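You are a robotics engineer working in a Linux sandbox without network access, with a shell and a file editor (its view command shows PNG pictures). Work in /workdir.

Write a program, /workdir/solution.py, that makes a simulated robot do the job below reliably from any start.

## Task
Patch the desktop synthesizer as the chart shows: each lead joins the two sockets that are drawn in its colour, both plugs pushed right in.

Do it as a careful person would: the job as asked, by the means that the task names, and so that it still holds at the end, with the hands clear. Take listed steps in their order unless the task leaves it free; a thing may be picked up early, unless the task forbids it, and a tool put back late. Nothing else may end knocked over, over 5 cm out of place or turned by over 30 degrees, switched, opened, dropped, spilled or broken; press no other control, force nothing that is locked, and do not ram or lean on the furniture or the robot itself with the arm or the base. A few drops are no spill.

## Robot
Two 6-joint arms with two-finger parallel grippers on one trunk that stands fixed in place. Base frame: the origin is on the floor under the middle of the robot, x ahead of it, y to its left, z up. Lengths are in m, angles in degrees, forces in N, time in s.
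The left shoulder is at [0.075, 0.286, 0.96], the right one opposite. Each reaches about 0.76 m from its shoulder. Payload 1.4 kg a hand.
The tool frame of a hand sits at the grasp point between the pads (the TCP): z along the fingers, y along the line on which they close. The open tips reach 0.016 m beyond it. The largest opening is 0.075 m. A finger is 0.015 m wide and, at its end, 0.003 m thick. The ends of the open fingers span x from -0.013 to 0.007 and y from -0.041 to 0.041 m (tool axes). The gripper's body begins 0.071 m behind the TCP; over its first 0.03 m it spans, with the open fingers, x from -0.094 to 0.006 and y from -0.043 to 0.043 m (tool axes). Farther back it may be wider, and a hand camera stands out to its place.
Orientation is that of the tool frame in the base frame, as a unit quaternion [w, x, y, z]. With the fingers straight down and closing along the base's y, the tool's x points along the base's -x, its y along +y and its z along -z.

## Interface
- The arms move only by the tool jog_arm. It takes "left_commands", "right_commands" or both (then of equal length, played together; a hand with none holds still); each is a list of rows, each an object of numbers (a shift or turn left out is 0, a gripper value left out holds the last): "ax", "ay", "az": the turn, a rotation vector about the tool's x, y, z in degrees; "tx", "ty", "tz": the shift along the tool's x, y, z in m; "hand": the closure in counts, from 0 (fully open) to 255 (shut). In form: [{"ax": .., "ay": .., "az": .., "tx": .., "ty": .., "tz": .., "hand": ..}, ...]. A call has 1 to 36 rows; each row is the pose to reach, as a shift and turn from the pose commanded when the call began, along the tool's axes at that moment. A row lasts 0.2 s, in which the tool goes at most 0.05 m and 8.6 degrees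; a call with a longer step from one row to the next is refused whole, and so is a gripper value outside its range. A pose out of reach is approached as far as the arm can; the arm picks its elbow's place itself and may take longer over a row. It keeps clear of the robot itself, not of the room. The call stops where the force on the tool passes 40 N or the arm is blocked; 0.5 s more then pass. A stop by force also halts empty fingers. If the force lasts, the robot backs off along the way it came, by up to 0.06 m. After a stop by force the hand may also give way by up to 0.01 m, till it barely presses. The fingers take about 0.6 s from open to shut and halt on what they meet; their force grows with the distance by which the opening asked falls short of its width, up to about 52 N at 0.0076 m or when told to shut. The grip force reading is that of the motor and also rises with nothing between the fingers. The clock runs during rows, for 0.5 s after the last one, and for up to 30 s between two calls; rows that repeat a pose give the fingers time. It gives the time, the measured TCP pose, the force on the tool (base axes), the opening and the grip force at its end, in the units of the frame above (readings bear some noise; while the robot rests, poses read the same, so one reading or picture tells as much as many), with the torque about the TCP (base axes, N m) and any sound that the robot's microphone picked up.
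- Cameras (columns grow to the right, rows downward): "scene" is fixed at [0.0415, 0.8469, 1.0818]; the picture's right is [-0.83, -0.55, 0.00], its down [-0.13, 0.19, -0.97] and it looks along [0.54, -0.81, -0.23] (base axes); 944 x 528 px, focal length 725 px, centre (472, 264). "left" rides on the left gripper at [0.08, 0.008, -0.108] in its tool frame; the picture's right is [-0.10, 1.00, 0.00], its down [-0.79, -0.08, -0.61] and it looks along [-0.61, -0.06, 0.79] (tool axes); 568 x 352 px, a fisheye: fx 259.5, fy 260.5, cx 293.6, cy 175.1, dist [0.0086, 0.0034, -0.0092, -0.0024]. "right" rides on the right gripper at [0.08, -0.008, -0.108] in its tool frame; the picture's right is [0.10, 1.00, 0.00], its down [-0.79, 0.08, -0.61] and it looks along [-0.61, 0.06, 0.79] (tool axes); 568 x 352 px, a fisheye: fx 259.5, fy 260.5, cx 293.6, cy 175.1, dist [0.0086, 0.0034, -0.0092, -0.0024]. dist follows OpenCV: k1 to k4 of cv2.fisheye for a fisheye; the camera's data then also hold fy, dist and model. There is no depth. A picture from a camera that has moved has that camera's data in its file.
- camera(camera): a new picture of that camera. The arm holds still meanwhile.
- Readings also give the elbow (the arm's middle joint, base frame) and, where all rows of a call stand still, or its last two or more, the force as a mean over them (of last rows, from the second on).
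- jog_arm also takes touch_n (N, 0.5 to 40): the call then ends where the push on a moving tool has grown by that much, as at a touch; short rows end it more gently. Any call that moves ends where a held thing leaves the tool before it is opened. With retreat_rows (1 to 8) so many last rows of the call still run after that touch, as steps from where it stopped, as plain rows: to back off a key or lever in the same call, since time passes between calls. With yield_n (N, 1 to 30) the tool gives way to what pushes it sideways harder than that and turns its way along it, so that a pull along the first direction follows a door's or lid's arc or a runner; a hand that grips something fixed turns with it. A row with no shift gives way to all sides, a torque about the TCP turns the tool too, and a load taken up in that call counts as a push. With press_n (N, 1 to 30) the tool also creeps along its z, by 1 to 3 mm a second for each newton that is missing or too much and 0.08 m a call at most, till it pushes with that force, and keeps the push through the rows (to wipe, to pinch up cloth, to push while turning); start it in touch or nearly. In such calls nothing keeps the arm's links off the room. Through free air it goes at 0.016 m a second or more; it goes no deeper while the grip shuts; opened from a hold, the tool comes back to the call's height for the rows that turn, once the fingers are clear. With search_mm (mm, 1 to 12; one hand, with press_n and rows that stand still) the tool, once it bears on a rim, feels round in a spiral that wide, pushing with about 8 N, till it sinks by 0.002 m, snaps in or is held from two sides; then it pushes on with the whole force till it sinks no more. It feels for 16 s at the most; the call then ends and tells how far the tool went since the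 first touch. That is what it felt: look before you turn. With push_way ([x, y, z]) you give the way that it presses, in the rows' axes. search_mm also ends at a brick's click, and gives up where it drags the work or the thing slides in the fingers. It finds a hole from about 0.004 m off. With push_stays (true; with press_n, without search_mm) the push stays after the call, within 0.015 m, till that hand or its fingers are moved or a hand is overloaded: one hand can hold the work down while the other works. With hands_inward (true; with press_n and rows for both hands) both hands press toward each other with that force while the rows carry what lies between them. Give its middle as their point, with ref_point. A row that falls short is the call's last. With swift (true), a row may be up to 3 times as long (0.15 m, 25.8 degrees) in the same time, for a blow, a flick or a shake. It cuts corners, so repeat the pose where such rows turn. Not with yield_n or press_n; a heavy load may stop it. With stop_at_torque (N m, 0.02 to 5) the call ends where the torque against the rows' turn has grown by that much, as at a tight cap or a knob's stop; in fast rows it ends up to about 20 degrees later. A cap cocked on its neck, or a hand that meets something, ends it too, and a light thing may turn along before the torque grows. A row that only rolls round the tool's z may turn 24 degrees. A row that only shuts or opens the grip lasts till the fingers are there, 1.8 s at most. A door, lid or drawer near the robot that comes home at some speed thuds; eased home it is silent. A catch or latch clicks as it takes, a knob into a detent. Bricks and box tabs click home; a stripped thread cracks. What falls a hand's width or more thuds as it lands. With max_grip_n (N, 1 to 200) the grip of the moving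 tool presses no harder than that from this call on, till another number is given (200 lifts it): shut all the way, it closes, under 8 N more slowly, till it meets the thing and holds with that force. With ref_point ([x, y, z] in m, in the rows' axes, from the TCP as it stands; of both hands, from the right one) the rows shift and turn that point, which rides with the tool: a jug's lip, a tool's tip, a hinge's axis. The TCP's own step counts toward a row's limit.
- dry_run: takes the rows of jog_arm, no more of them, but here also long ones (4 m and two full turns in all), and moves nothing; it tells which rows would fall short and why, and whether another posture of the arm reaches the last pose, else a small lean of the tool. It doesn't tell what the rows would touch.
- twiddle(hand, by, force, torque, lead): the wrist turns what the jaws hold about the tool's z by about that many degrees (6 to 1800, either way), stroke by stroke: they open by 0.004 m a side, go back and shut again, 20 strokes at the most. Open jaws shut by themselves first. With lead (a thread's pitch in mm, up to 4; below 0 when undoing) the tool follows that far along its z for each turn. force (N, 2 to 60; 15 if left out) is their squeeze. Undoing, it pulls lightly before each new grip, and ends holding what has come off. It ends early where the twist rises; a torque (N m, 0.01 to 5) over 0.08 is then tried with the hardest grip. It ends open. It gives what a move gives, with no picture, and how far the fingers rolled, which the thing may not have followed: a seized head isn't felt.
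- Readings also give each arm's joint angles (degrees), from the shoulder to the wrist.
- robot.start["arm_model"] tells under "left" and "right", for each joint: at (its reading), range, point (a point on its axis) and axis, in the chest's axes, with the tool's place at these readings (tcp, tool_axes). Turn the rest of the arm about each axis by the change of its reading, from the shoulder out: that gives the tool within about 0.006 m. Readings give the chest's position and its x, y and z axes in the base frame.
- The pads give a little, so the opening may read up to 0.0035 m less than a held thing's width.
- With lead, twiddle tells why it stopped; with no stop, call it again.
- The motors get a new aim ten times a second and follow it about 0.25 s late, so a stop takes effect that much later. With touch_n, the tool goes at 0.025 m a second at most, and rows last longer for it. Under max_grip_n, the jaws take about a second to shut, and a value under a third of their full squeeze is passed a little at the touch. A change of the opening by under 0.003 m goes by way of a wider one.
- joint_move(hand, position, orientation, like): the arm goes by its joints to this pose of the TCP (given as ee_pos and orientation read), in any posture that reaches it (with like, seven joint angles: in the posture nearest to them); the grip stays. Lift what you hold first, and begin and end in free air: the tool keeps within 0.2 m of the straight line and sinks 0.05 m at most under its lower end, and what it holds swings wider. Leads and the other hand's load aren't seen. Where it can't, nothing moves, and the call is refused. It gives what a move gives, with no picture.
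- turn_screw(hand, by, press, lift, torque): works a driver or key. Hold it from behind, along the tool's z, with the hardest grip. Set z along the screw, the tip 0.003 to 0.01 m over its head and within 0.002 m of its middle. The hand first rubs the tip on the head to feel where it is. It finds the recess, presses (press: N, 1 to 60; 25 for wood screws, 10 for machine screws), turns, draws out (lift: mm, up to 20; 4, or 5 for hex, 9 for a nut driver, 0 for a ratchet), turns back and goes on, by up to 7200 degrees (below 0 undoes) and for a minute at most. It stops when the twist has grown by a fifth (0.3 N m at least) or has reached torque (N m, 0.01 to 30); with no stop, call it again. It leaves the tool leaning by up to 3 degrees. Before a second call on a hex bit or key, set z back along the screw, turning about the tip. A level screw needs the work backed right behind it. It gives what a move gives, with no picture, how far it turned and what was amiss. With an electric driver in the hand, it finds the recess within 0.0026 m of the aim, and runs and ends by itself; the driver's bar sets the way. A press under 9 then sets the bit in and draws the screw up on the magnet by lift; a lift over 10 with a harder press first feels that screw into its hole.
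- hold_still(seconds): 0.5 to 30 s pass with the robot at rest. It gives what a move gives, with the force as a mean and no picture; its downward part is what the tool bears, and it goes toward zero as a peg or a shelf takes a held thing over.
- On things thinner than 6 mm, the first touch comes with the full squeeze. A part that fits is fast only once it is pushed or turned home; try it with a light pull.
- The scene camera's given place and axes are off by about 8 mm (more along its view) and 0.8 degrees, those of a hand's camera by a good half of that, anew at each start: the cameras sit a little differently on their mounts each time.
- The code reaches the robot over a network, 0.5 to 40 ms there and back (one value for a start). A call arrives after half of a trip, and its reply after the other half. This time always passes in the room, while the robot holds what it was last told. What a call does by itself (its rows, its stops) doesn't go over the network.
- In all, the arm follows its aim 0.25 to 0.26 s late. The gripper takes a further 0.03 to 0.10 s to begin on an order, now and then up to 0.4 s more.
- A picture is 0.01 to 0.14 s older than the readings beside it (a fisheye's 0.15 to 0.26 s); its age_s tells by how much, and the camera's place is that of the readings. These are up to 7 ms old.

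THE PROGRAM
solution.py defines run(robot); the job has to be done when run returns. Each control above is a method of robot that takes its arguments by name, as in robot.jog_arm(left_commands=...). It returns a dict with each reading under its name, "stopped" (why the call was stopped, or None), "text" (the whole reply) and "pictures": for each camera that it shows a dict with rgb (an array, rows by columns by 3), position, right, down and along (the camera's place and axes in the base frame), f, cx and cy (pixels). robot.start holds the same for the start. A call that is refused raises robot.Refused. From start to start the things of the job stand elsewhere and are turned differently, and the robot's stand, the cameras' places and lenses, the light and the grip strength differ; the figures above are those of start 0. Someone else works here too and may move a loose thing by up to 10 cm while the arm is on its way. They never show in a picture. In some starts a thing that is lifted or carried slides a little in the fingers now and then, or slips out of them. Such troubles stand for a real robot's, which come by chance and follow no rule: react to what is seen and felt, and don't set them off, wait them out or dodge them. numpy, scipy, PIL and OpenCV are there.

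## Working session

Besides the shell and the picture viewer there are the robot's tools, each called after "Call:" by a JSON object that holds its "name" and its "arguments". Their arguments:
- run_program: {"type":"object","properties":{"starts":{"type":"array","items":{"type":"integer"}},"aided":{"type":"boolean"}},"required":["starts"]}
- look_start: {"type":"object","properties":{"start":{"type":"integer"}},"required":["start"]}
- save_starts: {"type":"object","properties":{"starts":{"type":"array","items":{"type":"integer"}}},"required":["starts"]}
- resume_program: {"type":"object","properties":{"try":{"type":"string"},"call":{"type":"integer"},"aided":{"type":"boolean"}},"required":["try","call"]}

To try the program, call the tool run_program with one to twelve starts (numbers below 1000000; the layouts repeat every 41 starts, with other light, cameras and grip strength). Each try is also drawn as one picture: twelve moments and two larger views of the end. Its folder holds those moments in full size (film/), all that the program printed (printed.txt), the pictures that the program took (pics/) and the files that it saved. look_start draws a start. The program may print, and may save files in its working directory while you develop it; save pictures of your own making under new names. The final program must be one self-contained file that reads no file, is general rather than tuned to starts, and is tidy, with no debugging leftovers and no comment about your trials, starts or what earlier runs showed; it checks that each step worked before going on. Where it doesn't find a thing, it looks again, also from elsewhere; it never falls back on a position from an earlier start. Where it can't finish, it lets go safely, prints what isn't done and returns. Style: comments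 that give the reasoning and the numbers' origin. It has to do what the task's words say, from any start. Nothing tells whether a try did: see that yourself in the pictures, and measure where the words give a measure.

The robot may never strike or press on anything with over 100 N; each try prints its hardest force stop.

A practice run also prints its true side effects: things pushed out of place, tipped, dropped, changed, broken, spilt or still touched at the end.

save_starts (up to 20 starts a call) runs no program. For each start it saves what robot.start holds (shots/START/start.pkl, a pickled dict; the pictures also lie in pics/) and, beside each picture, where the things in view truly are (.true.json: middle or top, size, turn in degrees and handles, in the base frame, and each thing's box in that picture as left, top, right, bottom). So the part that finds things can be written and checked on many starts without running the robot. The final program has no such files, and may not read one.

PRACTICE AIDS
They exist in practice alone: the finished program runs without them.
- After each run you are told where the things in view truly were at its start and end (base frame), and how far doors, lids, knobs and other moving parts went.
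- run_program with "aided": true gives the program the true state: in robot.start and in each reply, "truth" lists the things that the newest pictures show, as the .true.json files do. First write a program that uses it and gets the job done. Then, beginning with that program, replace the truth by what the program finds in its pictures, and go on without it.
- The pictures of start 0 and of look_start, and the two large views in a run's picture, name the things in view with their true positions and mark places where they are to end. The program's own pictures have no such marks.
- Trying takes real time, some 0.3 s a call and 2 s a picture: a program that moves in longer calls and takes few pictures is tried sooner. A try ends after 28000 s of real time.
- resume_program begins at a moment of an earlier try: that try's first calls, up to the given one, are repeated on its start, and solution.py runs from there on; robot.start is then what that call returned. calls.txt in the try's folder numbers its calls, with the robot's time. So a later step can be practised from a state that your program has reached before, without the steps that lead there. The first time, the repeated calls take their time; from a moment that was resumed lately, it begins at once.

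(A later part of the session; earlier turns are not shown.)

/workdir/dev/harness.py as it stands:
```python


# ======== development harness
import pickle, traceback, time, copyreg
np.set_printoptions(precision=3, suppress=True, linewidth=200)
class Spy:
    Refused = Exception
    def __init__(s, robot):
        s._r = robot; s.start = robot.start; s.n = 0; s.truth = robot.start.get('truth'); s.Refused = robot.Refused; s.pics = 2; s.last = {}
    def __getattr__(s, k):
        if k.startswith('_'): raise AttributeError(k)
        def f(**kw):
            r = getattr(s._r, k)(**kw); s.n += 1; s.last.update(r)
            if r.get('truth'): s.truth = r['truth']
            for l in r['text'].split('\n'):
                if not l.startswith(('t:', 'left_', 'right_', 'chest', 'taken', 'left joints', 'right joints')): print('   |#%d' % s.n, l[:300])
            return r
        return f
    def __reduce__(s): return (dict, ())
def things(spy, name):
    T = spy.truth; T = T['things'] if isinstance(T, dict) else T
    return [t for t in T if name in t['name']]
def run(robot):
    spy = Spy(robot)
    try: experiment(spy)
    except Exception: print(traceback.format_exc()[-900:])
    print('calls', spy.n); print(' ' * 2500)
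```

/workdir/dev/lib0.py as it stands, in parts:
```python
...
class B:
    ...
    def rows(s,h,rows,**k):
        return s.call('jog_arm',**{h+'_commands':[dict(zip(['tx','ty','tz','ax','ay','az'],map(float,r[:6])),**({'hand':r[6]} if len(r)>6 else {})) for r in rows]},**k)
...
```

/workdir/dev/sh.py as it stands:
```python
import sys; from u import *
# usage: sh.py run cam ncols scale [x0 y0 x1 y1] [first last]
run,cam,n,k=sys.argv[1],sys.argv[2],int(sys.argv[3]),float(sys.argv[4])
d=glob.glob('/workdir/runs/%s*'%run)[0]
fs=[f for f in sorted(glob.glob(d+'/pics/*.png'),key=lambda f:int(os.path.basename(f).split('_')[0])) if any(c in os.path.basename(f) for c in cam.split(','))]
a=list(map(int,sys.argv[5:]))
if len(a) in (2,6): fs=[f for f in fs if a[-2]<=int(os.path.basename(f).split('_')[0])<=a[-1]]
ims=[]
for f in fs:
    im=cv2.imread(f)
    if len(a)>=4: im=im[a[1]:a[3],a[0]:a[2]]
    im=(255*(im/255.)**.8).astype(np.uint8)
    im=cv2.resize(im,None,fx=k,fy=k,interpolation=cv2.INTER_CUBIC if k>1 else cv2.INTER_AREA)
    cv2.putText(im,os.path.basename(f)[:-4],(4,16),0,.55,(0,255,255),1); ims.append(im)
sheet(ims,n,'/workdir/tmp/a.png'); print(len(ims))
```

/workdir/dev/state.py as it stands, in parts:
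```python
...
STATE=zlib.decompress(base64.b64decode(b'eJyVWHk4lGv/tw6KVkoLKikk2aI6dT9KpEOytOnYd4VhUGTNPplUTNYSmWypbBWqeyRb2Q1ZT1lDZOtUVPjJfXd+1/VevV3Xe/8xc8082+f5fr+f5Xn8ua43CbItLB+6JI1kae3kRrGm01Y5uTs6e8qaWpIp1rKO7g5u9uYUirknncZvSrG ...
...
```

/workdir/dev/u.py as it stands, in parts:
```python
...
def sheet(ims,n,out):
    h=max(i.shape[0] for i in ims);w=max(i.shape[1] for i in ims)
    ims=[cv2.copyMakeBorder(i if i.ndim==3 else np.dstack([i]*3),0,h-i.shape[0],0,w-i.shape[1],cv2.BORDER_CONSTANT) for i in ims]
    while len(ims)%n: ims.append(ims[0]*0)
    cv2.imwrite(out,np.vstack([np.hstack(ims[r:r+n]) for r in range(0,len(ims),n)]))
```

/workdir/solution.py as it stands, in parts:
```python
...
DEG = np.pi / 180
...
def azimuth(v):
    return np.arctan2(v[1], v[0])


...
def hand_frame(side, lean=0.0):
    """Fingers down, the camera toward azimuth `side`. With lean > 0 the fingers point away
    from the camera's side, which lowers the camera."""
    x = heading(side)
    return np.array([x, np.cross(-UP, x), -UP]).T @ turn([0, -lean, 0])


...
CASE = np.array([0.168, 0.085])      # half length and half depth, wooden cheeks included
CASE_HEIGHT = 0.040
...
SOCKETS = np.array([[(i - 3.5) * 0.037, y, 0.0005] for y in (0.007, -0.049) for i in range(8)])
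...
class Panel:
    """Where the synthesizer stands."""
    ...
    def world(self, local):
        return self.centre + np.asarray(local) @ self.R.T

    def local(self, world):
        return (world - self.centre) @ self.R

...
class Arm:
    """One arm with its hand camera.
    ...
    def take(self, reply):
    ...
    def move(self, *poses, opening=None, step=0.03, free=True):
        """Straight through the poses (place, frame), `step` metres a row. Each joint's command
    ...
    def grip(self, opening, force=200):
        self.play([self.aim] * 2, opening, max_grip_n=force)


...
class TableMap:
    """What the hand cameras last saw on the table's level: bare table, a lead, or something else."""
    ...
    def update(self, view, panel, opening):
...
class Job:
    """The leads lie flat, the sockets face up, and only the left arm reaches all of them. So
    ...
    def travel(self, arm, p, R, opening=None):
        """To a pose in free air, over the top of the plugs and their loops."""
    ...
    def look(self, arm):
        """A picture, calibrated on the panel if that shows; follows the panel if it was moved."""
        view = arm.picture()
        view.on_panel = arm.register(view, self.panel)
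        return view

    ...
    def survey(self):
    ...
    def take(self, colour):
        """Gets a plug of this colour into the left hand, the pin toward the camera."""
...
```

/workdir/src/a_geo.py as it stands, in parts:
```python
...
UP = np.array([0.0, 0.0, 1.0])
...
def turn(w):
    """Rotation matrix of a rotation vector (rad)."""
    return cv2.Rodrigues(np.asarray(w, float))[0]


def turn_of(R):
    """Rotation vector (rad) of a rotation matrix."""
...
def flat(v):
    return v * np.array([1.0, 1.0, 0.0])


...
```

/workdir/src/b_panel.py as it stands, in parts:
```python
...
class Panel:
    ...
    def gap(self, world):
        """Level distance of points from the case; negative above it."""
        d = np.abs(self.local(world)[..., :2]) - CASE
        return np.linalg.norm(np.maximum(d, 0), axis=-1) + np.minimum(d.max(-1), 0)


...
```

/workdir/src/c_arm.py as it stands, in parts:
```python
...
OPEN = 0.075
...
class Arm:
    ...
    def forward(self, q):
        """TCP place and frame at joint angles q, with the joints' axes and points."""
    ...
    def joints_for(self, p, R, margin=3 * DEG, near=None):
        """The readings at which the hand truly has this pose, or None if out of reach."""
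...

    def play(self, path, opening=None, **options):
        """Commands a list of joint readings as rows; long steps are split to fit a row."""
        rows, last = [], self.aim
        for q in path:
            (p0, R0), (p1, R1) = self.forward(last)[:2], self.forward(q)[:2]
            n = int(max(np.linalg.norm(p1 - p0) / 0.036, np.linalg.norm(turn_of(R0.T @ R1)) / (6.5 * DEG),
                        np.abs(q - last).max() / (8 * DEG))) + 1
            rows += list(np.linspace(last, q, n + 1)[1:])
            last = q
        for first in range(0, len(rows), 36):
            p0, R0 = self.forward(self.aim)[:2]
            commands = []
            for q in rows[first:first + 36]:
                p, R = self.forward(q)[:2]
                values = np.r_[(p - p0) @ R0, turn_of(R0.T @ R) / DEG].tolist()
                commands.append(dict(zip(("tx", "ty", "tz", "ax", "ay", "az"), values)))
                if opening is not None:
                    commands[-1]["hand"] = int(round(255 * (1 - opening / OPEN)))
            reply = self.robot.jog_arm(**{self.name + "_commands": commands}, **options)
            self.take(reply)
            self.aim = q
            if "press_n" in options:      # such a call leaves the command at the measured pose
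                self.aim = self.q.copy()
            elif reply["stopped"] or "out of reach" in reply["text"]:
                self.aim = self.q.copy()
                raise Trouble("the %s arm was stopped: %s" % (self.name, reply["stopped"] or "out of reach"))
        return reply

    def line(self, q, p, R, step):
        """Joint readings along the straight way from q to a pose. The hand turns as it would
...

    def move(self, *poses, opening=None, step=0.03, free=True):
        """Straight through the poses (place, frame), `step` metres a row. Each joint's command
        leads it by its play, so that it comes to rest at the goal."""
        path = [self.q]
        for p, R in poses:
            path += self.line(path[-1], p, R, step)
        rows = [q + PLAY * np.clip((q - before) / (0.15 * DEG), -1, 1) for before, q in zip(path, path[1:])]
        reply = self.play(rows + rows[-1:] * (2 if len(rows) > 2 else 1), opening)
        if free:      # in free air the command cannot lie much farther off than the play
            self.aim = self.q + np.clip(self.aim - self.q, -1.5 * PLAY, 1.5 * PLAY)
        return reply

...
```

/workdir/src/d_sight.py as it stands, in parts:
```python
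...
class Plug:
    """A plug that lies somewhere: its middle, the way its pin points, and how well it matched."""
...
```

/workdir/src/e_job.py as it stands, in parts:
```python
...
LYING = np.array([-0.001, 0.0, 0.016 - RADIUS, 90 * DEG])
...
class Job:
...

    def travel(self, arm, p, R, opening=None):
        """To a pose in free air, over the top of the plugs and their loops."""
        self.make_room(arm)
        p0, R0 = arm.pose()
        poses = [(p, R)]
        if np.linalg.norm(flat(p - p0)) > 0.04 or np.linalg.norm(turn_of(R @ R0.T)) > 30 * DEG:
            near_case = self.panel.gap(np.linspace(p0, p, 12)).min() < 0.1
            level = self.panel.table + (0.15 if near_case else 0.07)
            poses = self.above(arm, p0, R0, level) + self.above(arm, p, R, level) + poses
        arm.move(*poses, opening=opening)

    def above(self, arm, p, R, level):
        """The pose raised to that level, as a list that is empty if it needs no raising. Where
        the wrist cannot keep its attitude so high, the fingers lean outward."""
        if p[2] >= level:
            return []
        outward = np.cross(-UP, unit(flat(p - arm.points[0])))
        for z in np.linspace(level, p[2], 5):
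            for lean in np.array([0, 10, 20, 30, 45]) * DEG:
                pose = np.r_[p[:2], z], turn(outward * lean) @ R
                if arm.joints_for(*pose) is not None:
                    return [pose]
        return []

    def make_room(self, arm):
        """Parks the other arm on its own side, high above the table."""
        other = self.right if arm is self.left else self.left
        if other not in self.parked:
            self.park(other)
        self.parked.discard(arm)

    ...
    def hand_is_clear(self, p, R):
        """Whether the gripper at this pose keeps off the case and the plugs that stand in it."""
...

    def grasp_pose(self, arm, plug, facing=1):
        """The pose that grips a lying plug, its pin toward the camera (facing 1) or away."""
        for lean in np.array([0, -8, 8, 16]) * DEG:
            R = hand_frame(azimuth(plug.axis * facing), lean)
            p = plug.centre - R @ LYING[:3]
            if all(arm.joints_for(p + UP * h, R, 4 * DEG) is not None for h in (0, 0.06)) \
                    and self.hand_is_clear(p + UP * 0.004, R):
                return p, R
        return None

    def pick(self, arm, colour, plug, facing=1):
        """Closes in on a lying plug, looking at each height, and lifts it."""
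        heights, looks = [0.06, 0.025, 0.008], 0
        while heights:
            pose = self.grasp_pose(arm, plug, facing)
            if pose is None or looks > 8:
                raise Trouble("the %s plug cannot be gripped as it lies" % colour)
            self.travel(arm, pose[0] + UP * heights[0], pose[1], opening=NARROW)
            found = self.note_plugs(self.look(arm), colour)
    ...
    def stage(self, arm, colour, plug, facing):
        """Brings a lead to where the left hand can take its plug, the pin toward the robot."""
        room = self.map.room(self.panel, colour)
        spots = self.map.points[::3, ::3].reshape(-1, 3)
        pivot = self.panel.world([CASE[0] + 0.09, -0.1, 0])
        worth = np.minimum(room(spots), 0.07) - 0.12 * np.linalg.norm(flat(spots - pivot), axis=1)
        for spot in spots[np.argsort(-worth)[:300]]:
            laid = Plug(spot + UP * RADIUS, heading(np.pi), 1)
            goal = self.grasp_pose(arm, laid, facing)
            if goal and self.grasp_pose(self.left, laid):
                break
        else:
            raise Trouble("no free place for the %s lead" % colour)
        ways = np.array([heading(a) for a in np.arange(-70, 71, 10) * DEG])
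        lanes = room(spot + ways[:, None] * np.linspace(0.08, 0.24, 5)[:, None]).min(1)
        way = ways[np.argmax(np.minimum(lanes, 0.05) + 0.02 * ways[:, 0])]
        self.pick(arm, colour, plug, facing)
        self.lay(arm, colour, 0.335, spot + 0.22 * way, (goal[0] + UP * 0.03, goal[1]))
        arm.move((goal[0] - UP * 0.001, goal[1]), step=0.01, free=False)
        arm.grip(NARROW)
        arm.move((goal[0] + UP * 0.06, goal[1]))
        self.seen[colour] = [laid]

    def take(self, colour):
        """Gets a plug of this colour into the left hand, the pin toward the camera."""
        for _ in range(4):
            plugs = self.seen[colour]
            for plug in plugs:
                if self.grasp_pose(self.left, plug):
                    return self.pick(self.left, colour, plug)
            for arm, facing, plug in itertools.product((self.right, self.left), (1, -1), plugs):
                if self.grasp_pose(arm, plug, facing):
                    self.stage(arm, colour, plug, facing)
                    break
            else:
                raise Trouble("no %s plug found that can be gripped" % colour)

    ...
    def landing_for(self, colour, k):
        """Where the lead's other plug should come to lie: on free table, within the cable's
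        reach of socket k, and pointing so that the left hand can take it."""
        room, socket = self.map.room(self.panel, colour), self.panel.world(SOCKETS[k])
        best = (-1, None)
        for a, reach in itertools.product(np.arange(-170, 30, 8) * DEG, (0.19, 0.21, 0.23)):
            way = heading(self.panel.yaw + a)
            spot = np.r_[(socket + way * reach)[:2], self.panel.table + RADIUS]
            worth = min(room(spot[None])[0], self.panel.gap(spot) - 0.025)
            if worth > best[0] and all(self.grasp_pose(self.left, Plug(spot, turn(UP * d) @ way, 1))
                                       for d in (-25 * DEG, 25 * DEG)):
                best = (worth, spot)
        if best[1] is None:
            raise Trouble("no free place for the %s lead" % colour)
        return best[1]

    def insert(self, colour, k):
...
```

```bash
cd /workdir && cut -c1-200 runs/022*/printed.txt | grep -v '^ *[~^]*$' | tail -n +9 | head -90
```

```text
#22  patch ['purple']
#22   stage ['right', 'purple', (array([ 0.268, -0.281,  0.752]), 179), 1]
#22    pick ['right', 'purple', (array([ 0.268, -0.281,  0.752]), 179), 1]
#24      right6 e0/0 h0 purple in tool [ 2.2  5.6 69.9] tilt 90 lean 0
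#26      right7 e0/0 h0 purple in tool [-8.9  3.1 36.4] tilt 90 lean 0
#28      right8 e0/0 h0 purple in tool [-11.5   1.1  19.4] tilt 90 lean 0
#31    lay ['right', 'purple', 0.335, array([0.655, 0.015, 0.747])]
#39   pick ['left', 'purple', (array([0.435, 0.015, 0.752]), 180)]
#42      left6 e35/35 h9 purple in tool [-5.9 14.1 73.1] tilt 90 lean 0
#44      left7 e0/0 h0 purple in tool [-1.1  2.5 39.1] tilt 90 lean 0
#46      left8 e0/0 h0 purple in tool [-0.   1.1 18.6] tilt 90 lean -0
#49   tip_up ['purple', 1]
#52      left9 e24/24 h1 purple in tool [-1.7  0.3 11.2] tilt 68 lean 22
#54      left10 e29/29 h2 purple in tool [-2.2  0.2 11. ] tilt 68 lean 22
#59   lay ['left', 'purple', 0.25, array([0.268, 0.278, 0.752])]
#64   insert ['purple', 0]
#66      left11 e87/89 h15 purple in tool [-5.9  0.3 15.1] tilt 18 lean 27 off [ 0.7 -2.7 73. ]
      held [-5.  -0.2 15.7] 28.5 score 0.33
#68      left12 e84/86 h12 purple in tool [-6.1 -0.3 15.2] tilt 16 lean 29 off [ 0.5  0.4 39. ]
#70      left13 e80/82 h12 purple in tool [-5.7 -0.2 14.2] tilt 16 lean 29 off [-0.7 -0.3 32. ]
   |#71 the left tool went since the first touch: [0.0008, -0.0012, -0.0011]
#72      left14 e74/77 h12 purple in tool [-5.9 -0.  15.1] tilt 9 lean 36 off [-0.   2.6 25. ]
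#75      left15 e86/90 h14 purple in tool [-6.  -0.  14.5] tilt 21 lean 24 off [  4.1 -18.   25. ]
#77      left16 e81/85 h14 purple in tool [-5.9 -0.2 14.6] tilt 18 lean 27 off [ 1.9 -6.1 27. ]
#79      left17 e78/82 h12 purple in tool [-5.3  0.  14.8] tilt 17 lean 28 off [ 1.  -1.7 28. ]
   |#80 the left tool went since the first touch: [0.0041, 0.0025, -0.0071]
   |#80 stopped in row 3 (left hand): it sank and bears again, or is held from two sides; the commanded pose is now the measured one
#81      left18 e71/75 h12 purple in tool [-6.1  0.1 14.9] tilt 15 lean 30 off [-0.8  8.  18. ]
#83      left19 e66/74 h3 purple in tool [-5.4 -0.3 13.1] tilt 17 lean 32 off [-0.5  8.9 18. ]
#86      left20 e84/87 h13 purple in tool [-6.  -0.1 14.3] tilt 24 lean 24 off [ -2.2 -14.4  31. ]
#88      left21 e82/85 h13 purple in tool [-6.1  0.2 15. ] tilt 21 lean 28 off [-3.7  0.4 35. ]
#90      left22 e79/80 h12 purple in tool [-5.8 -0.  14.2] tilt 20 lean 29 off [-1.7  4.1 35. ]
   |#91 the left tool went since the first touch: [0.0009, -0.0008, -0.0009]
#92      left23 e72/75 h10 purple in tool [-6.   0.1 14.3] tilt 15 lean 35 off [-1.2  6.  25. ]
Traceback (most recent call last):
  File "solution.py", line 1164, in run
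    try: experiment(spy)
  File "solution.py", line 1207, in experiment
    try: job.run()
  File "solution.py", line 1138, in run
    self.patch(colour)
  File "solution.py", line 1190, in g
    try: r=f(self,*a,**k)
  File "solution.py", line 1129, in patch
    self.insert(colour, back)
  File "solution.py", line 1190, in g
    try: r=f(self,*a,**k)
  File "solution.py", line 1116, in insert
    raise Trouble("the %s plug does not go into socket %d" % (colour, k))
<run_path>.Trouble: the purple plug does not go into socket 0
calls 93
```

```bash
cd /workdir && ls runs/022*/pics | grep png | tr '\n' ' '; cd dev && python3 sh.py 022 left 4 1.5 180 40 400 260 55 90
```

```text
000_left.png 000_right.png 000_scene.png 004_left.png 006_left.png 009_left.png 011_left.png 014_left.png 018_right.png 020_right.png 023_right.png 025_right.png 028_right.png 030_right.png 032_right.png 035_right.png 046_scene.png 053_left.png 056_left.png 058_left.png 065_left.png 067_left.png 080_scene.png 082_left.png 084_left.png 086_left.png 089_left.png 092_left.png 094_left.png 096_left.png 099_left.png 101_left.png 104_left.png 106_left.png 108_left.png 111_left.png 8
```

View /workdir/tmp/a.png

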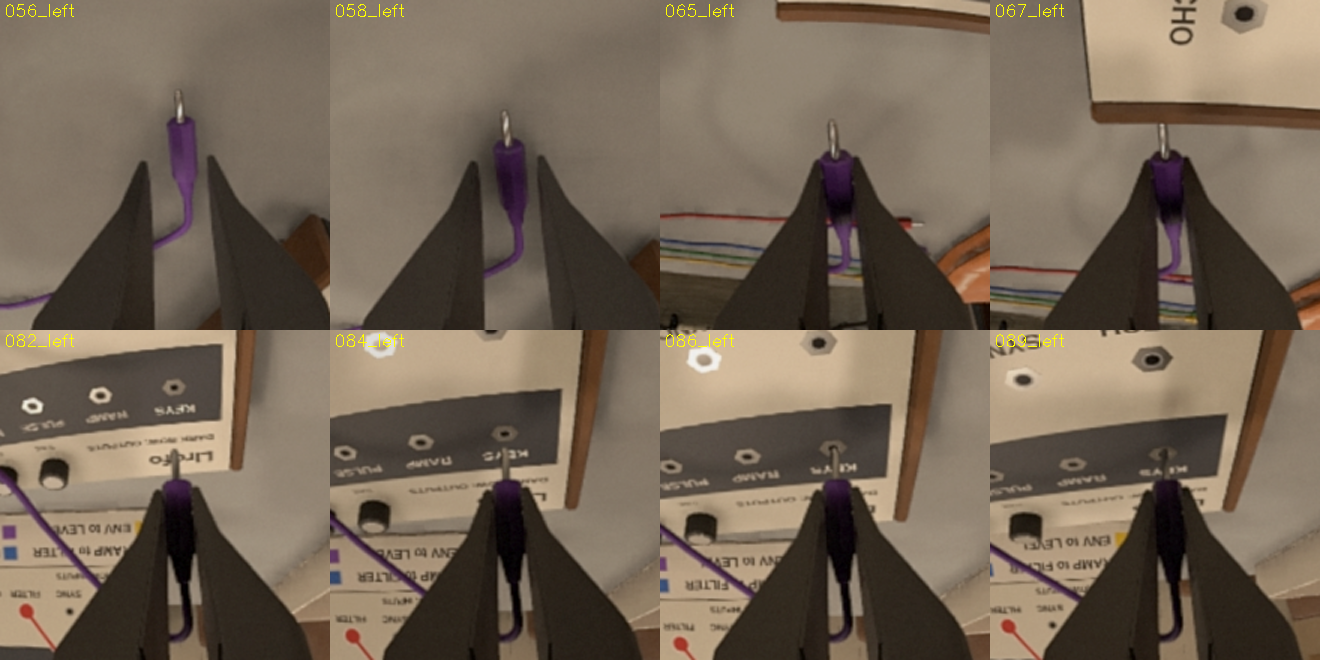

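```bash
cd /workdir && python3 - <<'E'
import cv2,json,glob,numpy as np
im=cv2.imread(glob.glob('runs/022*/pics/080_scene.png')[0])
a=im.copy(); z=cv2.resize(im[250:426,330:506],None,fx=3,fy=3,interpolation=cv2.INTER_CUBIC)
cv2.imwrite('tmp/a.png',np.hstack([a,z]))
P=[]
for n in range(44):
    d=json.load(open('shots/%d/pics/000_scene.json'%n)) if glob.glob('shots/%d/pics/000_scene.json'%n) else json.load(open([f for f in glob.glob('shots/%d/pics/*scene*.json'%n) if 'true' not in f][0]))
    P.append(d['position']+d['along']+[d['f']])
P=np.array(P); np.set_printoptions(precision=3,suppress=True); print(P.min(0),P.max(0),P.std(0))
E
```

```text
[ -0.042   0.701   1.056   0.03   -0.977  -0.475 694.2  ] [  0.501   1.102   1.293   0.693  -0.618  -0.172 725.3  ] [0.15  0.103 0.065 0.173 0.092 0.082 5.315]
```

View /workdir/tmp/a.png

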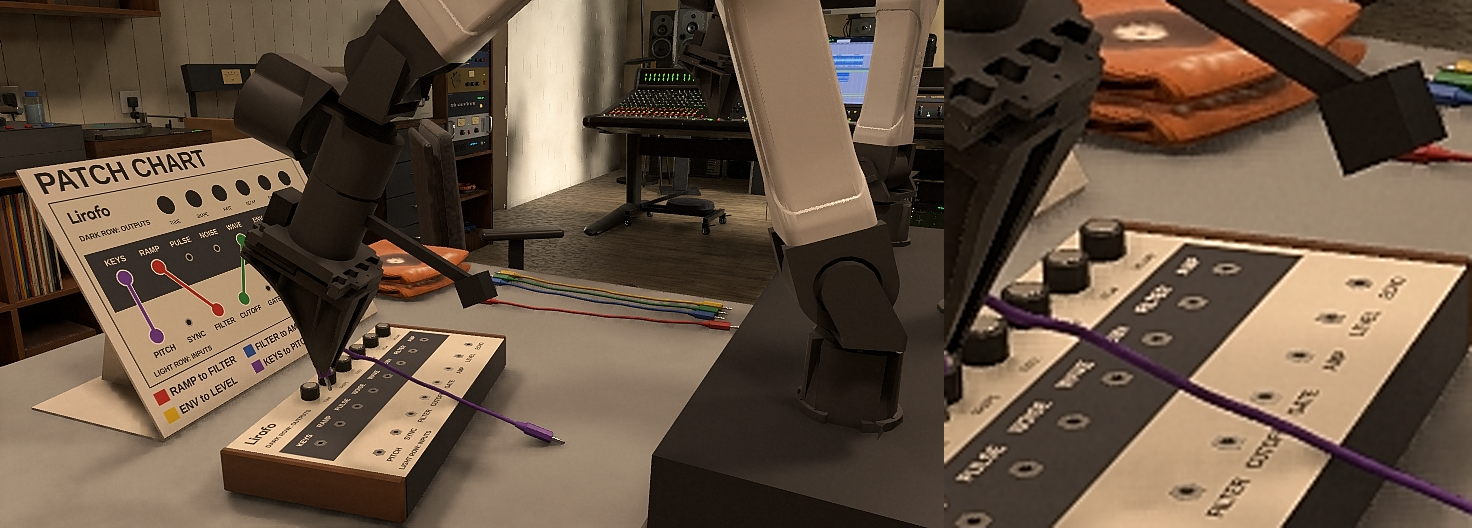

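```bash
cd /workdir && python3 - <<'E'
import cv2,json,glob,numpy as np,sys
sys.path.insert(0,'dev'); from u import *
ims=[]
for f in ['runs/022*/pics/065_left.png','runs/022*/pics/082_left.png','runs/022*/pics/086_left.png','runs/022*/pics/099_left.png']+sorted(glob.glob('runs/019*/pics/*left.png'))[-3:-1]:
    im=cv2.imread(glob.glob(f)[0])[105:260,265:330]
    im=(255*(im/255.)**.55).astype(np.uint8)
    ims.append(cv2.resize(im,None,fx=3.6,fy=3.6,interpolation=cv2.INTER_CUBIC))
sheet(ims,6,'tmp/a.png')
E
ls runs
```

```text
004_start0
005_start0
006_start0
007_start0
007_start1
007_start2
007_start3
008_start0
009_start0
010_start0
011_start0
012_start0
013_start0
014_start0
015_start0
016_start0
017_start0
018_start0
019_start0
020_start3
021_start3
022_start3
```

View /workdir/tmp/a.png

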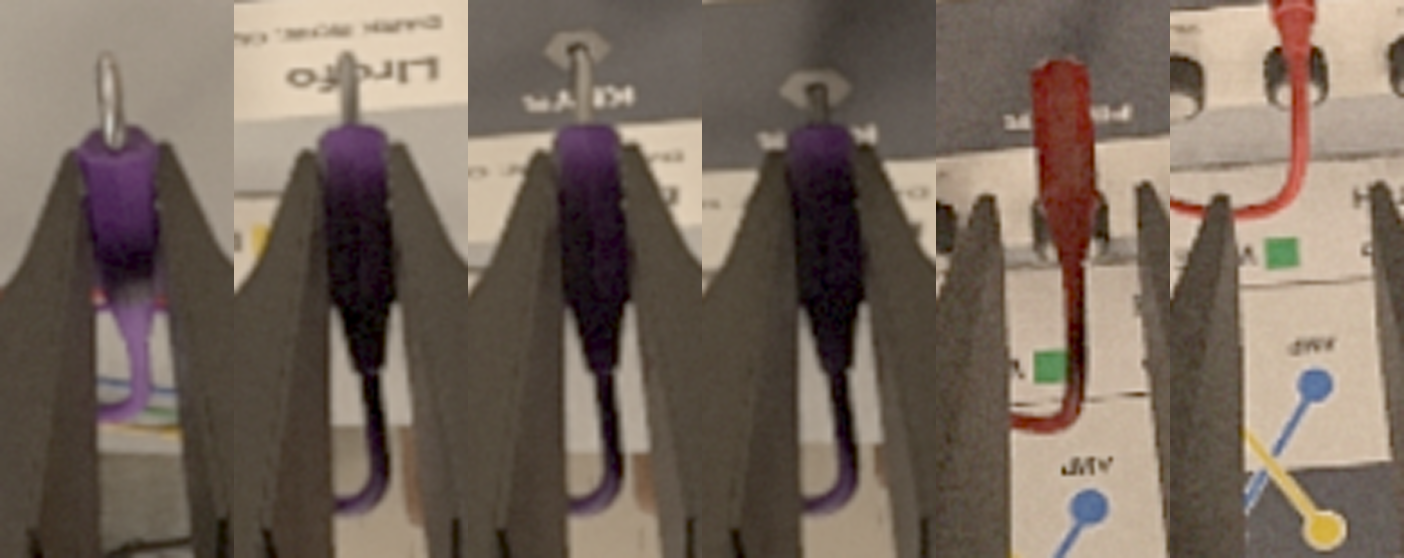

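```bash
cd /workdir && cat dev/mkstate.sh dev/state.py | cut -c1-200; sed -n '46,62p' runs/022*/calls.txt | cut -c1-150
```

```text
#!/bin/bash
# mkstate.sh RUN -> dev/state.py
cd /workdir; python3 - "$1" <<'PY'
import sys,glob,base64,zlib
b=open(glob.glob('runs/%s*/state.pkl'%sys.argv[1])[0],'rb').read()
open('dev/state.py','w').write('import base64,zlib\nSTATE=zlib.decompress(base64.b64decode(%r))\n'%base64.b64encode(zlib.compress(b))+'''
def restore(robot):
    p,l=pickle.loads(STATE); P=Panel.__new__(Panel); P.__dict__=p; L=Arm.__new__(Arm); L.__dict__=l; L.robot=robot; return P,L
''')
PY
import base64,zlib
STATE=zlib.decompress(base64.b64decode(b'eJyVWHk4lGv/tw6KVkoLKikk2aI6dT9KpEOytOnYd4VhUGTNPplUTNYSmWypbBWqeyRb2Q1ZT1lDZOtUVPjJfXd+1/VevV3Xe/8xc8082+f5fr+f5Xn8ua43CbItLB+6JI1kae3kRrGm01Y5uTs6e8qaWpIp1rK

def restore(robot):
    p,l=pickle.loads(STATE); P=Panel.__new__(Panel); P.__dict__=p; L=Arm.__new__(Arm); L.__dict__=l; L.robot=robot; return P,L
46 93.8 s camera
47 95.0 s jog_arm
48 96.2 s jog_arm
49 97.5 s jog_arm
50 105.3 s jog_arm
51 107.0 s jog_arm
52 107.0 s camera
53 108.2 s jog_arm
54 108.2 s camera
55 109.2 s jog_arm
56 110.6 s jog_arm
57 115.5 s jog_arm
58 116.5 s jog_arm
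59 117.6 s jog_arm
60 120.6 s jog_arm
61 125.6 s jog_arm
62 128.1 s hold_still
```

```bash
cd /workdir && cat > dev/log.py <<'E'
import base64, zlib
def freeze(o):
    if isinstance(o,TableMap): return ('OBJ','TableMap',{'label':o.label.astype(np.uint8),'z':float(o.points[0,0,2])})
    if isinstance(o,(Job,Arm,Panel,Plug)): return ('OBJ',type(o).__name__,{k:freeze(v) for k,v in o.__dict__.items() if k!='robot' and not isinstance(v,View)})
    if isinstance(o,dict): return {k:freeze(v) for k,v in o.items()}
    if isinstance(o,list): return [freeze(v) for v in o]
    if isinstance(o,set): return ('SET',[a.name if isinstance(a,Arm) else a for a in o])
    return o
def thaw(o,robot):
    if isinstance(o,tuple) and o and isinstance(o[0],str) and o[0]=='OBJ':
        if o[1]=='TableMap':
            m=TableMap(Panel([0,0,o[2]['z']+CASE_HEIGHT],0)); m.label=o[2]['label'].astype(int); return m
        c=globals()[o[1]]; x=c.__new__(c); x.__dict__={k:thaw(v,robot) for k,v in o[2].items()}
        if c in (Job,Arm): x.robot=robot
        if c is Job: x.parked={getattr(x,n) for n in x.parked}
        return x
    if isinstance(o,tuple) and o and isinstance(o[0],str) and o[0]=='SET': return set(o[1])
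    if isinstance(o,dict): return {k:thaw(v,robot) for k,v in o.items()}
    if isinstance(o,list): return [thaw(v,robot) for v in o]
    return o
LOG=[]; CK={}; INFO={}; STACK=[]
def instrument(robot,steps,scene=()):
    count={'left':0,'right':0}
    def near_truth(job,arm):
        if not robot.truth: return None
        sy=things(robot,'synth')
        if sy: INFO['TP']=Panel([*sy[0]['centre'][:2],.7815],sy[0]['yaw']*DEG)
        if 'TP' not in INFO: return None
        p,R=arm.pose(); best=None
        for t in things(robot,'patch plug'):
            c=job.panel.world(INFO['TP'].local(np.array(t['centre']))); d=(c-p)@R
            if best is None or np.linalg.norm(d)<np.linalg.norm(best[0]): best=(d,t,c)
        return best if best and np.linalg.norm(best[0])<.1 else None
    pic=Arm.picture
    def picture(arm):
        v=pic(arm); count[arm.name]+=1; v.tag=(arm.name,count[arm.name]); return v
    Arm.picture=picture
    def show(x):
        if isinstance(x,Arm): return x.name
        if isinstance(x,Plug): return '%s/%d'%(x.centre[:2].round(3),azimuth(x.axis)/DEG)
        return str(x.round(3) if isinstance(x,np.ndarray) else x)
    def wrapm(name):
        f=getattr(Job,name)
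        def g(self,*a,**k):
            if name!='look':
                print('#%d %s%s'%(robot.n,' '*len(STACK),name),*[show(x) for x in a if not isinstance(x,(tuple,list,View))])
                CK.setdefault(robot.n,zlib.compress(pickle.dumps((freeze(self),freeze(INFO)))))
            STACK.append(name)
            try: r=f(self,*a,**k)
            except Trouble as e: print('#%d !! %s: %s'%(robot.n,name,e)); raise
            finally: STACK.pop()
            if name=='look':
                arm=a[0]; t=near_truth(self,arm); s=''; lean=np.arcsin(-arm.pose()[1][2,0])/DEG
                if t: s='%s %s tilt %d lean %.0f'%(t[1]['name'][:3],(t[0]*1e3).round(1),t[1]['tilt'],lean)
                if t and STACK[-1:]==['insert']:
                    l=INFO['TP'].local(np.array(t[1]['centre']))-SOCKETS; s+=' off %s'%(l[np.linalg.norm(l[:,:2],axis=1).argmin()]*1e3).round(1)
                print('#%d      %s%d e%d/%d h%d'%(robot.n,r.tag[0][0],r.tag[1],r.edges,r.expected,r.holes),s)
                LOG.append(dict(tag=r.tag,n=robot.n,where=list(STACK),R=r.R,C=r.C,hand=r.hand,white=r.white,opening=arm.opening,panel=(self.panel.centre,self.panel.yaw),truth=robot.truth,near=t,lean=lean,seated=dict(self.seated)))
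            if name in scene: robot.camera(camera='scene')
            return r
        setattr(Job,name,g)
    for n in ('look',)+tuple(steps): wrapm(n)
def restore(robot):
    j,i=pickle.loads(zlib.decompress(base64.b64decode(STATE))); INFO.update(thaw(i,robot)); robot.n=STATE_N
    return thaw(j,robot)
def save():
    pickle.dump(LOG,open('log.pkl','wb')); pickle.dump(CK,open('ck.pkl','wb'))
STEPS=('pick','lay','stage','tip_up','insert','overview','patch')
E
cat > dev/full.py <<'E'
def experiment(robot):
    instrument(robot,STEPS,('insert',))
    Job(robot).run()
E
python3 - <<'E'
p='dev/harness.py'; s=open(p).read()
s=s.replace("    except Exception: print(traceback.format_exc()[-900:])","    except Exception: print('\\n'.join(l for l in traceback.format_exc().split('\\n') if l.strip(' ~^'))[-500:])\n    save()")
open(p,'w').write(s)
E
cat > dev/build.sh <<'E'
#!/bin/bash
# build.sh [experiment.py]: src parts (+ development harness) -> solution.py
cd /workdir
if [ -z "$1" ]; then cat src/[a-z]_*.py > solution.py; else cat src/[a-z]_*.py dev/harness.py dev/log.py "$@" > solution.py; fi
python3 -c "import ast;ast.parse(open('solution.py').read())"
E
cat > dev/ck.sh <<'E'
#!/bin/bash
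# ck.sh RUN N -> dev/state.py
cd /workdir; python3 - "$1" "$2" <<'PY'
import sys,glob,base64,pickle
b=pickle.load(open(glob.glob('runs/%s*/ck.pkl'%sys.argv[1])[0],'rb'))[int(sys.argv[2])]
open('dev/state.py','w').write('STATE=%r\nSTATE_N=%s\n'%(base64.b64encode(b),sys.argv[2]))
PY
E
chmod +x dev/ck.sh
cat > dev/p.sh <<'E'
#!/bin/bash
# p.sh RUN [first [count]]: the printed log, trimmed
cut -c1-170 /workdir/runs/$1*/printed.txt | grep -v '^ *$' | tail -n +${2:-1} | head -n ${3:-80}
E
chmod +x dev/p.sh
cat > dev/e1.py <<'E'
def experiment(robot):
    instrument(robot,STEPS)
    job=Job(robot); job.survey()
    colour='red'
    job.take(colour)
    arm=job.left; side=1; self=job
    CK[robot.n]=zlib.compress(pickle.dumps((freeze(job),freeze(INFO)))); print('ck',robot.n)
    def pose(out, up):
        R = hand_frame(self.panel.yaw + (side > 0) * np.pi + side * 8 * DEG, 22 * DEG)
        return self.panel.world([side * (CASE[0] + out), -0.062, up]) - R @ [0, 0, 0.012], R
    def see():
        self.look(arm); p,R=arm.pose(); l=self.panel.local(p+R@[0,0,.012]); print('     at out %.1f y %.1f up %.1f open %.1f'%((side*l[0]-CASE[0])*1e3,l[1]*1e3,l[2]*1e3,arm.opening*1e3),robot.last['left_finger_force'],arm.force)
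    self.travel(arm, *pose(0.035, 0.045)); see()
    arm.move(pose(0.033, -0.005)); see()
    arm.move(pose(0.030, -0.02)); see()
    arm.grip(0, 1)
    for at in ((0.018, -0.018), (0.011, -0.010), (0.005, -0.001), (0, 0.007),(-0.003, 0.013), (-0.004, 0.019), (-0.004, 0.026),(-0.004, 0.034)):
        print(at); arm.move(pose(*at),step=.004,free=False); see()
E
dev/build.sh dev/e1.py
```

```text
(no output)
```

Call:
{"name": "run_program", "arguments": {"starts": [3], "aided": true}}

```text
start 3: the program ran to its end; ended at 58 s after 30 calls; force stops 0; side effects: none; picture: runs/023_start3/film.png
truly, at the start (base frame, m): red patch lead middle [0.414, -0.12, 0.743]; red patch plug middle [0.239, -0.153, 0.745], turned -75.0 degrees; red patch plug middle [0.588, -0.087, 0.745], turned 105.0 degrees; blue patch lead middle [0.445, -0.185, 0.743]; blue patch plug middle [0.267, -0.185, 0.745], turned -85.0 degrees; blue patch plug middle [0.623, -0.185, 0.745], turned 94.0 degrees; green patch lead middle [0.445, -0.21, 0.743]; green patch plug middle [0.267, -0.21, 0.745], turned -84.0 degrees; green patch plug middle [0.623, -0.21, 0.745], turned 94.0 degrees; yellow patch lead middle [0.445, -0.235, 0.743]; yellow patch plug middle [0.267, -0.235, 0.745], turned -84.0 degrees; yellow patch plug middle [0.623, -0.235, 0.745], turned 95.0 degrees; purple patch lead middle [0.458, -0.269, 0.743]; purple patch plug middle [0.28, -0.269, 0.745], turned -85.0 degrees; purple patch plug middle [0.636, -0.269, 0.745], turned 94.0 degrees; desktop synthesizer middle [0.479, 0.301, 0.767], turned -76.0 degrees
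truly, at the end (base frame, m): red patch lead middle [0.414, -0.12, 0.743]; red patch plug middle [0.239, -0.153, 0.745], turned -75.0 degrees; red patch plug middle [0.588, -0.087, 0.745], turned 105.0 degrees; blue patch lead middle [0.445, -0.185, 0.743]; blue patch plug middle [0.267, -0.185, 0.745], turned -85.0 degrees; blue patch plug middle [0.623, -0.185, 0.745], turned 94.0 degrees; green patch lead middle [0.445, -0.21, 0.743]; green patch plug middle [0.267, -0.21, 0.745], turned -84.0 degrees; green patch plug middle [0.623, -0.21, 0.745], turned 94.0 degrees; yellow patch lead middle [0.445, -0.235, 0.743]; yellow patch plug middle [0.267, -0.235, 0.745], turned -84.0 degrees; yellow patch plug middle [0.623, -0.235, 0.745], turned 95.0 degrees; purple patch lead middle [0.458, -0.269, 0.743]; purple patch plug middle [0.28, -0.269, 0.745], turned -85.0 degrees; purple patch plug middle [0.636, -0.269, 0.745], turned 94.0 degrees
```

```bash
cd /workdir && dev/p.sh 023 9
```

```text
#22 pick left red [ 0.223 -0.167]/-169
#25      l6 e0/0 h0 red [-3.7  4.8 71.3] tilt 90 lean -0
#27      l7 e0/0 h0 red [-1.6  1.7 36.1] tilt 90 lean -0
#29      l8 e0/0 h0 red [-0.1  0.4 20. ] tilt 90 lean -0
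   |#30 left hand out of reach, approached as far as the arm can: row 1 (row 1: the arm would meet the robot's body; short by 0.007 m and 1.0 degrees)
#30 !! pick: the left arm was stopped: out of reach
)
  File "solution.py", line 1216, in g
    try: r=f(self,*a,**k)
  File "solution.py", line 971, in pick
    arm.move((np.r_[p[:2], ground + 0.016 - 0.005], R), step=0.01, free=False)
  File "solution.py", line 481, in move
    reply = self.play(rows + rows[-1:] * (2 if len(rows) > 2 else 1), opening)
  File "solution.py", line 456, in play
    raise Trouble("the %s arm was stopped: %s" % (self.name, reply["stopped"] or "out of reach"))
<run_path>.Trouble: the left arm was stopped: out of reach
calls 30
```

```bash
cd /workdir && cat > dev/e2.py <<'E'
def experiment(robot):
    r=robot._r
    for name in ('left','right'):
      arm=Arm(robot,name)
      def dry(p,R):
        p0,R0=arm.forward(arm.aim)[:2]; rows=[]
        for pp in (p+UP*.1+[.08,0,0],p):
            rows.append(dict(zip(("tx","ty","tz","ax","ay","az"),np.r_[(pp-p0)@R0,turn_of(R0.T@R)/DEG].tolist())))
        return r.dry_run(**{name+'_commands':rows})
      for y in ((-.15,0,.15,.3,.45) if name=='left' else (-.3,-.15)):
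        out=[]
        for z,lean,az in ((.756,0,180),(.756,-15,180),(.756,0,140),(.756,0,220),(.82,25,180),(.9,0,180),(1.0,0,180)):
            lo,hi=.12,.36; R=hand_frame(az*DEG,lean*DEG)
            if arm.joints_for(np.array([.26,y,z]),R) is None: out.append('  ---- '); continue
            for _ in range(6):
                m=(lo+hi)/2; t=dry(np.array([m,y,z]),R)['text']
                if 'body' in t or 'itself' in t: lo=m; bad=t
                else: hi=m; good=t
            out.append('%.3f(%.3f)'%(hi,hi+(R@arm.mount[1])[0]))
        print(name,y,*out)
    print(bad[:500]); print(good[:500]); print(list(dry(np.array([.3,-.2,.8]),R).keys()))
E
dev/build.sh dev/e2.py
```

```text
(no output)
```

Call:
{"name": "run_program", "arguments": {"starts": [3]}}

```text
start 3: the program ran to its end; ended at 5 s after 271 calls; force stops 0; side effects: none; picture: runs/024_start3/film.png
truly, at the start (base frame, m): red patch lead middle [0.414, -0.12, 0.743]; red patch plug middle [0.239, -0.153, 0.745], turned -75.0 degrees; red patch plug middle [0.588, -0.087, 0.745], turned 105.0 degrees; blue patch lead middle [0.445, -0.185, 0.743]; blue patch plug middle [0.267, -0.185, 0.745], turned -85.0 degrees; blue patch plug middle [0.623, -0.185, 0.745], turned 94.0 degrees; green patch lead middle [0.445, -0.21, 0.743]; green patch plug middle [0.267, -0.21, 0.745], turned -84.0 degrees; green patch plug middle [0.623, -0.21, 0.745], turned 94.0 degrees; yellow patch lead middle [0.445, -0.235, 0.743]; yellow patch plug middle [0.267, -0.235, 0.745], turned -84.0 degrees; yellow patch plug middle [0.623, -0.235, 0.745], turned 95.0 degrees; purple patch lead middle [0.458, -0.269, 0.743]; purple patch plug middle [0.28, -0.269, 0.745], turned -85.0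 degrees; purple patch plug middle [0.636, -0.269, 0.745], turned 94.0 degrees; desktop synthesizer middle [0.479, 0.301, 0.767], turned -76.0 degrees
truly, at the end (base frame, m): red patch lead middle [0.414, -0.12, 0.743]; red patch plug middle [0.239, -0.153, 0.745], turned -75.0 degrees; red patch plug middle [0.588, -0.087, 0.745], turned 105.0 degrees; blue patch lead middle [0.445, -0.185, 0.743]; blue patch plug middle [0.267, -0.185, 0.745], turned -85.0 degrees; blue patch plug middle [0.623, -0.185, 0.745], turned 94.0 degrees; green patch lead middle [0.445, -0.21, 0.743]; green patch plug middle [0.267, -0.21, 0.745], turned -84.0 degrees; green patch plug middle [0.623, -0.21, 0.745], turned 94.0 degrees; yellow patch lead middle [0.445, -0.235, 0.743]; yellow patch plug middle [0.267, -0.235, 0.745], turned -84.0 degrees; yellow patch plug middle [0.623, -0.235, 0.745], turned 95.0 degrees; purple patch lead middle [0.458, -0.269, 0.743]; purple patch plug middle [0.28, -0.269, 0.745], turned -85.0 degrees; purple patch plug middle [0.636, -0.269, 0.745], turned 94.0 degrees; desktop synthesizer middle [0.479, 0.301, 0.767], turned -76.0 degrees
```

```bash
cd /workdir && cut -c1-400 runs/024*/printed.txt | head -30
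```

```text
left -0.15 0.128(0.048)   ----  0.131(0.075) 0.184(0.117) 0.188(0.070)   ----    ---- 
left 0 0.169(0.089) 0.157(0.108) 0.210(0.154) 0.210(0.144) 0.184(0.066) 0.124(0.044)   ---- 
left 0.15 0.169(0.089) 0.157(0.108) 0.210(0.154) 0.210(0.144) 0.184(0.066) 0.124(0.044) 0.124(0.044)
left 0.3 0.206(0.126) 0.169(0.119) 0.210(0.154) 0.210(0.144) 0.251(0.134) 0.214(0.134) 0.124(0.044)
left 0.45 0.172(0.093) 0.161(0.112) 0.210(0.154) 0.165(0.099) 0.188(0.070) 0.124(0.044) 0.124(0.044)
right -0.3 0.203(0.124) 0.165(0.117) 0.210(0.144) 0.210(0.156) 0.244(0.127) 0.210(0.132) 0.124(0.046)
right -0.15 0.169(0.091) 0.161(0.114) 0.210(0.144) 0.210(0.156) 0.188(0.071) 0.124(0.046) 0.124(0.046)
right hand would fall short: row 2 (row 2: the arm would meet the robot's body; short by 0.004 m and 0.0 degrees; no clear posture reaches the last pose from here; it does with the tool turned by [-10.0, 11.0, -4.0] degrees about the base axes)
right hand would fall short: row 1, 2 (row 1: joint 4 at its end (1 is at the shoulder); short by 0.11 m and 0.0 degrees; another posture of the arm reaches the last pose)
['stopped', 'text', 'every row is in reach', 'pictures']
calls 0
                                                                                                                                                                                                                                                                                                                                                                                                                
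```

```bash
cd /workdir && python3 - <<'E'
p='src/c_arm.py'; s=open(p).read()
old=s[s.index("        for first in range(0, len(rows), 36):"):s.index("            self.take(reply)\n            self.aim = q")]
new='''        for first in range(0, len(rows), 36):
            part = rows[first:first + 36]
            reply = self.robot.jog_arm(**self.commands(part, opening), **options)
'''
s=s.replace(old,new).replace("            self.take(reply)\n            self.aim = q\n","            self.take(reply)\n            self.aim = part[-1]\n")
s=s.replace('''    def play(self, path, opening=None, **options):''','''    def commands(self, path, opening=None):
        """Joint readings as rows: shifts and turns from the pose last commanded."""
        p0, R0 = self.forward(self.aim)[:2]
        rows = []
        for q in path:
            p, R = self.forward(q)[:2]
            values = np.r_[(p - p0) @ R0, turn_of(R0.T @ R) / DEG].tolist()
            rows.append(dict(zip(("tx", "ty", "tz", "ax", "ay", "az"), values)))
            if opening is not None:
                rows[-1]["hand"] = int(round(255 * (1 - opening / OPEN)))
        return {self.name + "_commands": rows}

    def play(self, path, opening=None, **options):''')
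s=s.replace('''    def move(self, *poses, opening=None, step=0.03, free=True):''','''    def path(self, poses, step):
        path = [self.q]
        for p, R in poses:
            path += self.line(path[-1], p, R, step)
        return path

    def allows(self, *poses):
        """Whether the way through these poses is in reach and keeps off the robot itself."""
        try:
            path = self.path(poses, 0.06)
        except Trouble:
            return False
        path = path[::-1][::len(path) // 36 + 1][::-1]
        return self.robot.dry_run(**self.commands(path))["every row is in reach"]

    def move(self, *poses, opening=None, step=0.03, free=True):''')
s=s.replace('''        path = [self.q]
        for p, R in poses:
            path += self.line(path[-1], p, R, step)
        rows = [q''','''        path = self.path(poses, step)
        rows = [q''')
open(p,'w').write(s)

p='src/e_job.py'; s=open(p).read()
old=s[s.index("    def travel("):s.index("    def above(")]
new='''    def route(self, arm, p, R):
        """The poses on the way to one in free air, over the top of the plugs and their loops."""
        self.make_room(arm)
        p0, R0 = arm.pose()
        if np.linalg.norm(flat(p - p0)) < 0.04 and np.linalg.norm(turn_of(R @ R0.T)) < 30 * DEG:
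            return [(p, R)]
        near_case = self.panel.gap(np.linspace(p0, p, 12)).min() < 0.1
        level = self.panel.table + (0.15 if near_case else 0.07)
        return self.above(arm, p0, R0, level) + self.above(arm, p, R, level) + [(p, R)]

    def travel(self, arm, p, R, opening=None):
        arm.move(*self.route(arm, p, R), opening=opening)

'''
s=s.replace(old,new)
old=s[s.index("    def grasp_pose("):s.index("    def pick(")]
new='''    def grasp_poses(self, arm, plug, facing=1):
        """The poses that grip a lying plug, its pin toward the camera (facing 1) or away."""
        for lean in np.array([0, -8, -16, 8, 16]) * DEG:
            R = hand_frame(azimuth(plug.axis * facing), lean)
            p = plug.centre - R @ LYING[:3]
            if (p[0] > 0.2 and self.hand_is_clear(p + UP * 0.004, R)
                    and all(arm.joints_for(p + UP * h, R, 4 * DEG) is not None for h in (0, 0.06))):
                yield p, R

    def can_grip(self, arm, plug, facing=1):
        return next(self.grasp_poses(arm, plug, facing), None) is not None

    def grasp_pose(self, arm, plug, facing=1, spare=0.002):
        """The first of them that the robot allows, with some room to spare toward its stand."""
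        for p, R in self.grasp_poses(arm, plug, facing):
            if arm.allows(*self.route(arm, p + UP * 0.03, R), (p - [spare, 0, 0.007 + spare / 2], R)):
                return p, R
        return None

'''
s=s.replace(old,new)
s=s.replace('''            goal = self.grasp_pose(arm, laid, facing)
            if goal and self.grasp_pose(self.left, laid):''','''            goal = next(self.grasp_poses(arm, laid, facing), None)
            if goal and spot[0] > 0.26 and self.can_grip(self.left, laid):''')
s=s.replace('''                if self.grasp_pose(self.left, plug):
                    return''','''                if self.grasp_pose(self.left, plug, spare=0.012):
                    return''')
s=s.replace("all(self.grasp_pose(self.left, Plug(spot, turn(UP * d) @ way, 1))","all(self.can_grip(self.left, Plug(spot, turn(UP * d) @ way, 1))")
open(p,'w').write(s)
p='dev/harness.py'; s=open(p).read()
s=s.replace("r = getattr(s._r, k)(**kw); s.n += 1; s.last.update(r)","r = getattr(s._r, k)(**kw)\n            if k=='dry_run': return r\n            s.n += 1; s.last.update(r)")
open(p,'w').write(s)
E
head -3 runs/024*/calls.txt; wc -l runs/024*/calls.txt; dev/build.sh dev/e1.py
```

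```text
1 0.1 s dry_run
2 0.1 s dry_run
3 0.1 s dry_run
271 runs/024_start3/calls.txt
```

Call:
{"name": "run_program", "arguments": {"starts": [3], "aided": true}}

```text
start 3: the program ran to its end; ended at 49 s after 24 calls; force stops 0; side effects: none; picture: runs/025_start3/film.png
truly, at the start (base frame, m): red patch lead middle [0.414, -0.12, 0.743]; red patch plug middle [0.239, -0.153, 0.745], turned -75.0 degrees; red patch plug middle [0.588, -0.087, 0.745], turned 105.0 degrees; blue patch lead middle [0.445, -0.185, 0.743]; blue patch plug middle [0.267, -0.185, 0.745], turned -85.0 degrees; blue patch plug middle [0.623, -0.185, 0.745], turned 94.0 degrees; green patch lead middle [0.445, -0.21, 0.743]; green patch plug middle [0.267, -0.21, 0.745], turned -84.0 degrees; green patch plug middle [0.623, -0.21, 0.745], turned 94.0 degrees; yellow patch lead middle [0.445, -0.235, 0.743]; yellow patch plug middle [0.267, -0.235, 0.745], turned -84.0 degrees; yellow patch plug middle [0.623, -0.235, 0.745], turned 95.0 degrees; purple patch lead middle [0.458, -0.269, 0.743]; purple patch plug middle [0.28, -0.269, 0.745], turned -85.0 degrees; purple patch plug middle [0.636, -0.269, 0.745], turned 94.0 degrees; desktop synthesizer middle [0.479, 0.301, 0.767], turned -76.0 degrees
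truly, at the end (base frame, m): red patch lead middle [0.414, -0.12, 0.743]; red patch plug middle [0.239, -0.153, 0.745], turned -75.0 degrees; red patch plug middle [0.588, -0.087, 0.745], turned 105.0 degrees; blue patch lead middle [0.445, -0.185, 0.743]; blue patch plug middle [0.267, -0.185, 0.745], turned -85.0 degrees; blue patch plug middle [0.623, -0.185, 0.745], turned 94.0 degrees; green patch lead middle [0.445, -0.21, 0.743]; green patch plug middle [0.267, -0.21, 0.745], turned -84.0 degrees; green patch plug middle [0.623, -0.21, 0.745], turned 94.0 degrees; yellow patch lead middle [0.445, -0.235, 0.743]; yellow patch plug middle [0.267, -0.235, 0.745], turned -84.0 degrees; yellow patch plug middle [0.623, -0.235, 0.745], turned 95.0 degrees; purple patch lead middle [0.458, -0.269, 0.743]; purple patch plug middle [0.28, -0.269, 0.745], turned -85.0 degrees; purple patch plug middle [0.636, -0.269, 0.745], turned 94.0 degrees; desktop synthesizer middle [0.479, 0.301, 0.767], turned -76.0 degrees
```

```bash
cd /workdir && dev/p.sh 025 9; tail -2 runs/025*/calls.txt
```

```text
line 1195, in run
    try: experiment(spy)
  File "solution.py", line 1271, in experiment
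    job.take(colour)
  File "solution.py", line 1056, in take
    if self.grasp_pose(self.left, plug, spare=0.012):
  File "solution.py", line 971, in grasp_pose
    if arm.allows(*self.route(arm, p + UP * 0.03, R), (p - [spare, 0, 0.007 + spare / 2], R)):
  File "solution.py", line 492, in allows
    return self.robot.dry_run(**self.commands(path))["every row is in reach"]
KeyError: 'every row is in reach'
calls 23
23 48.7 s jog_arm
24 48.8 s dry_run
```

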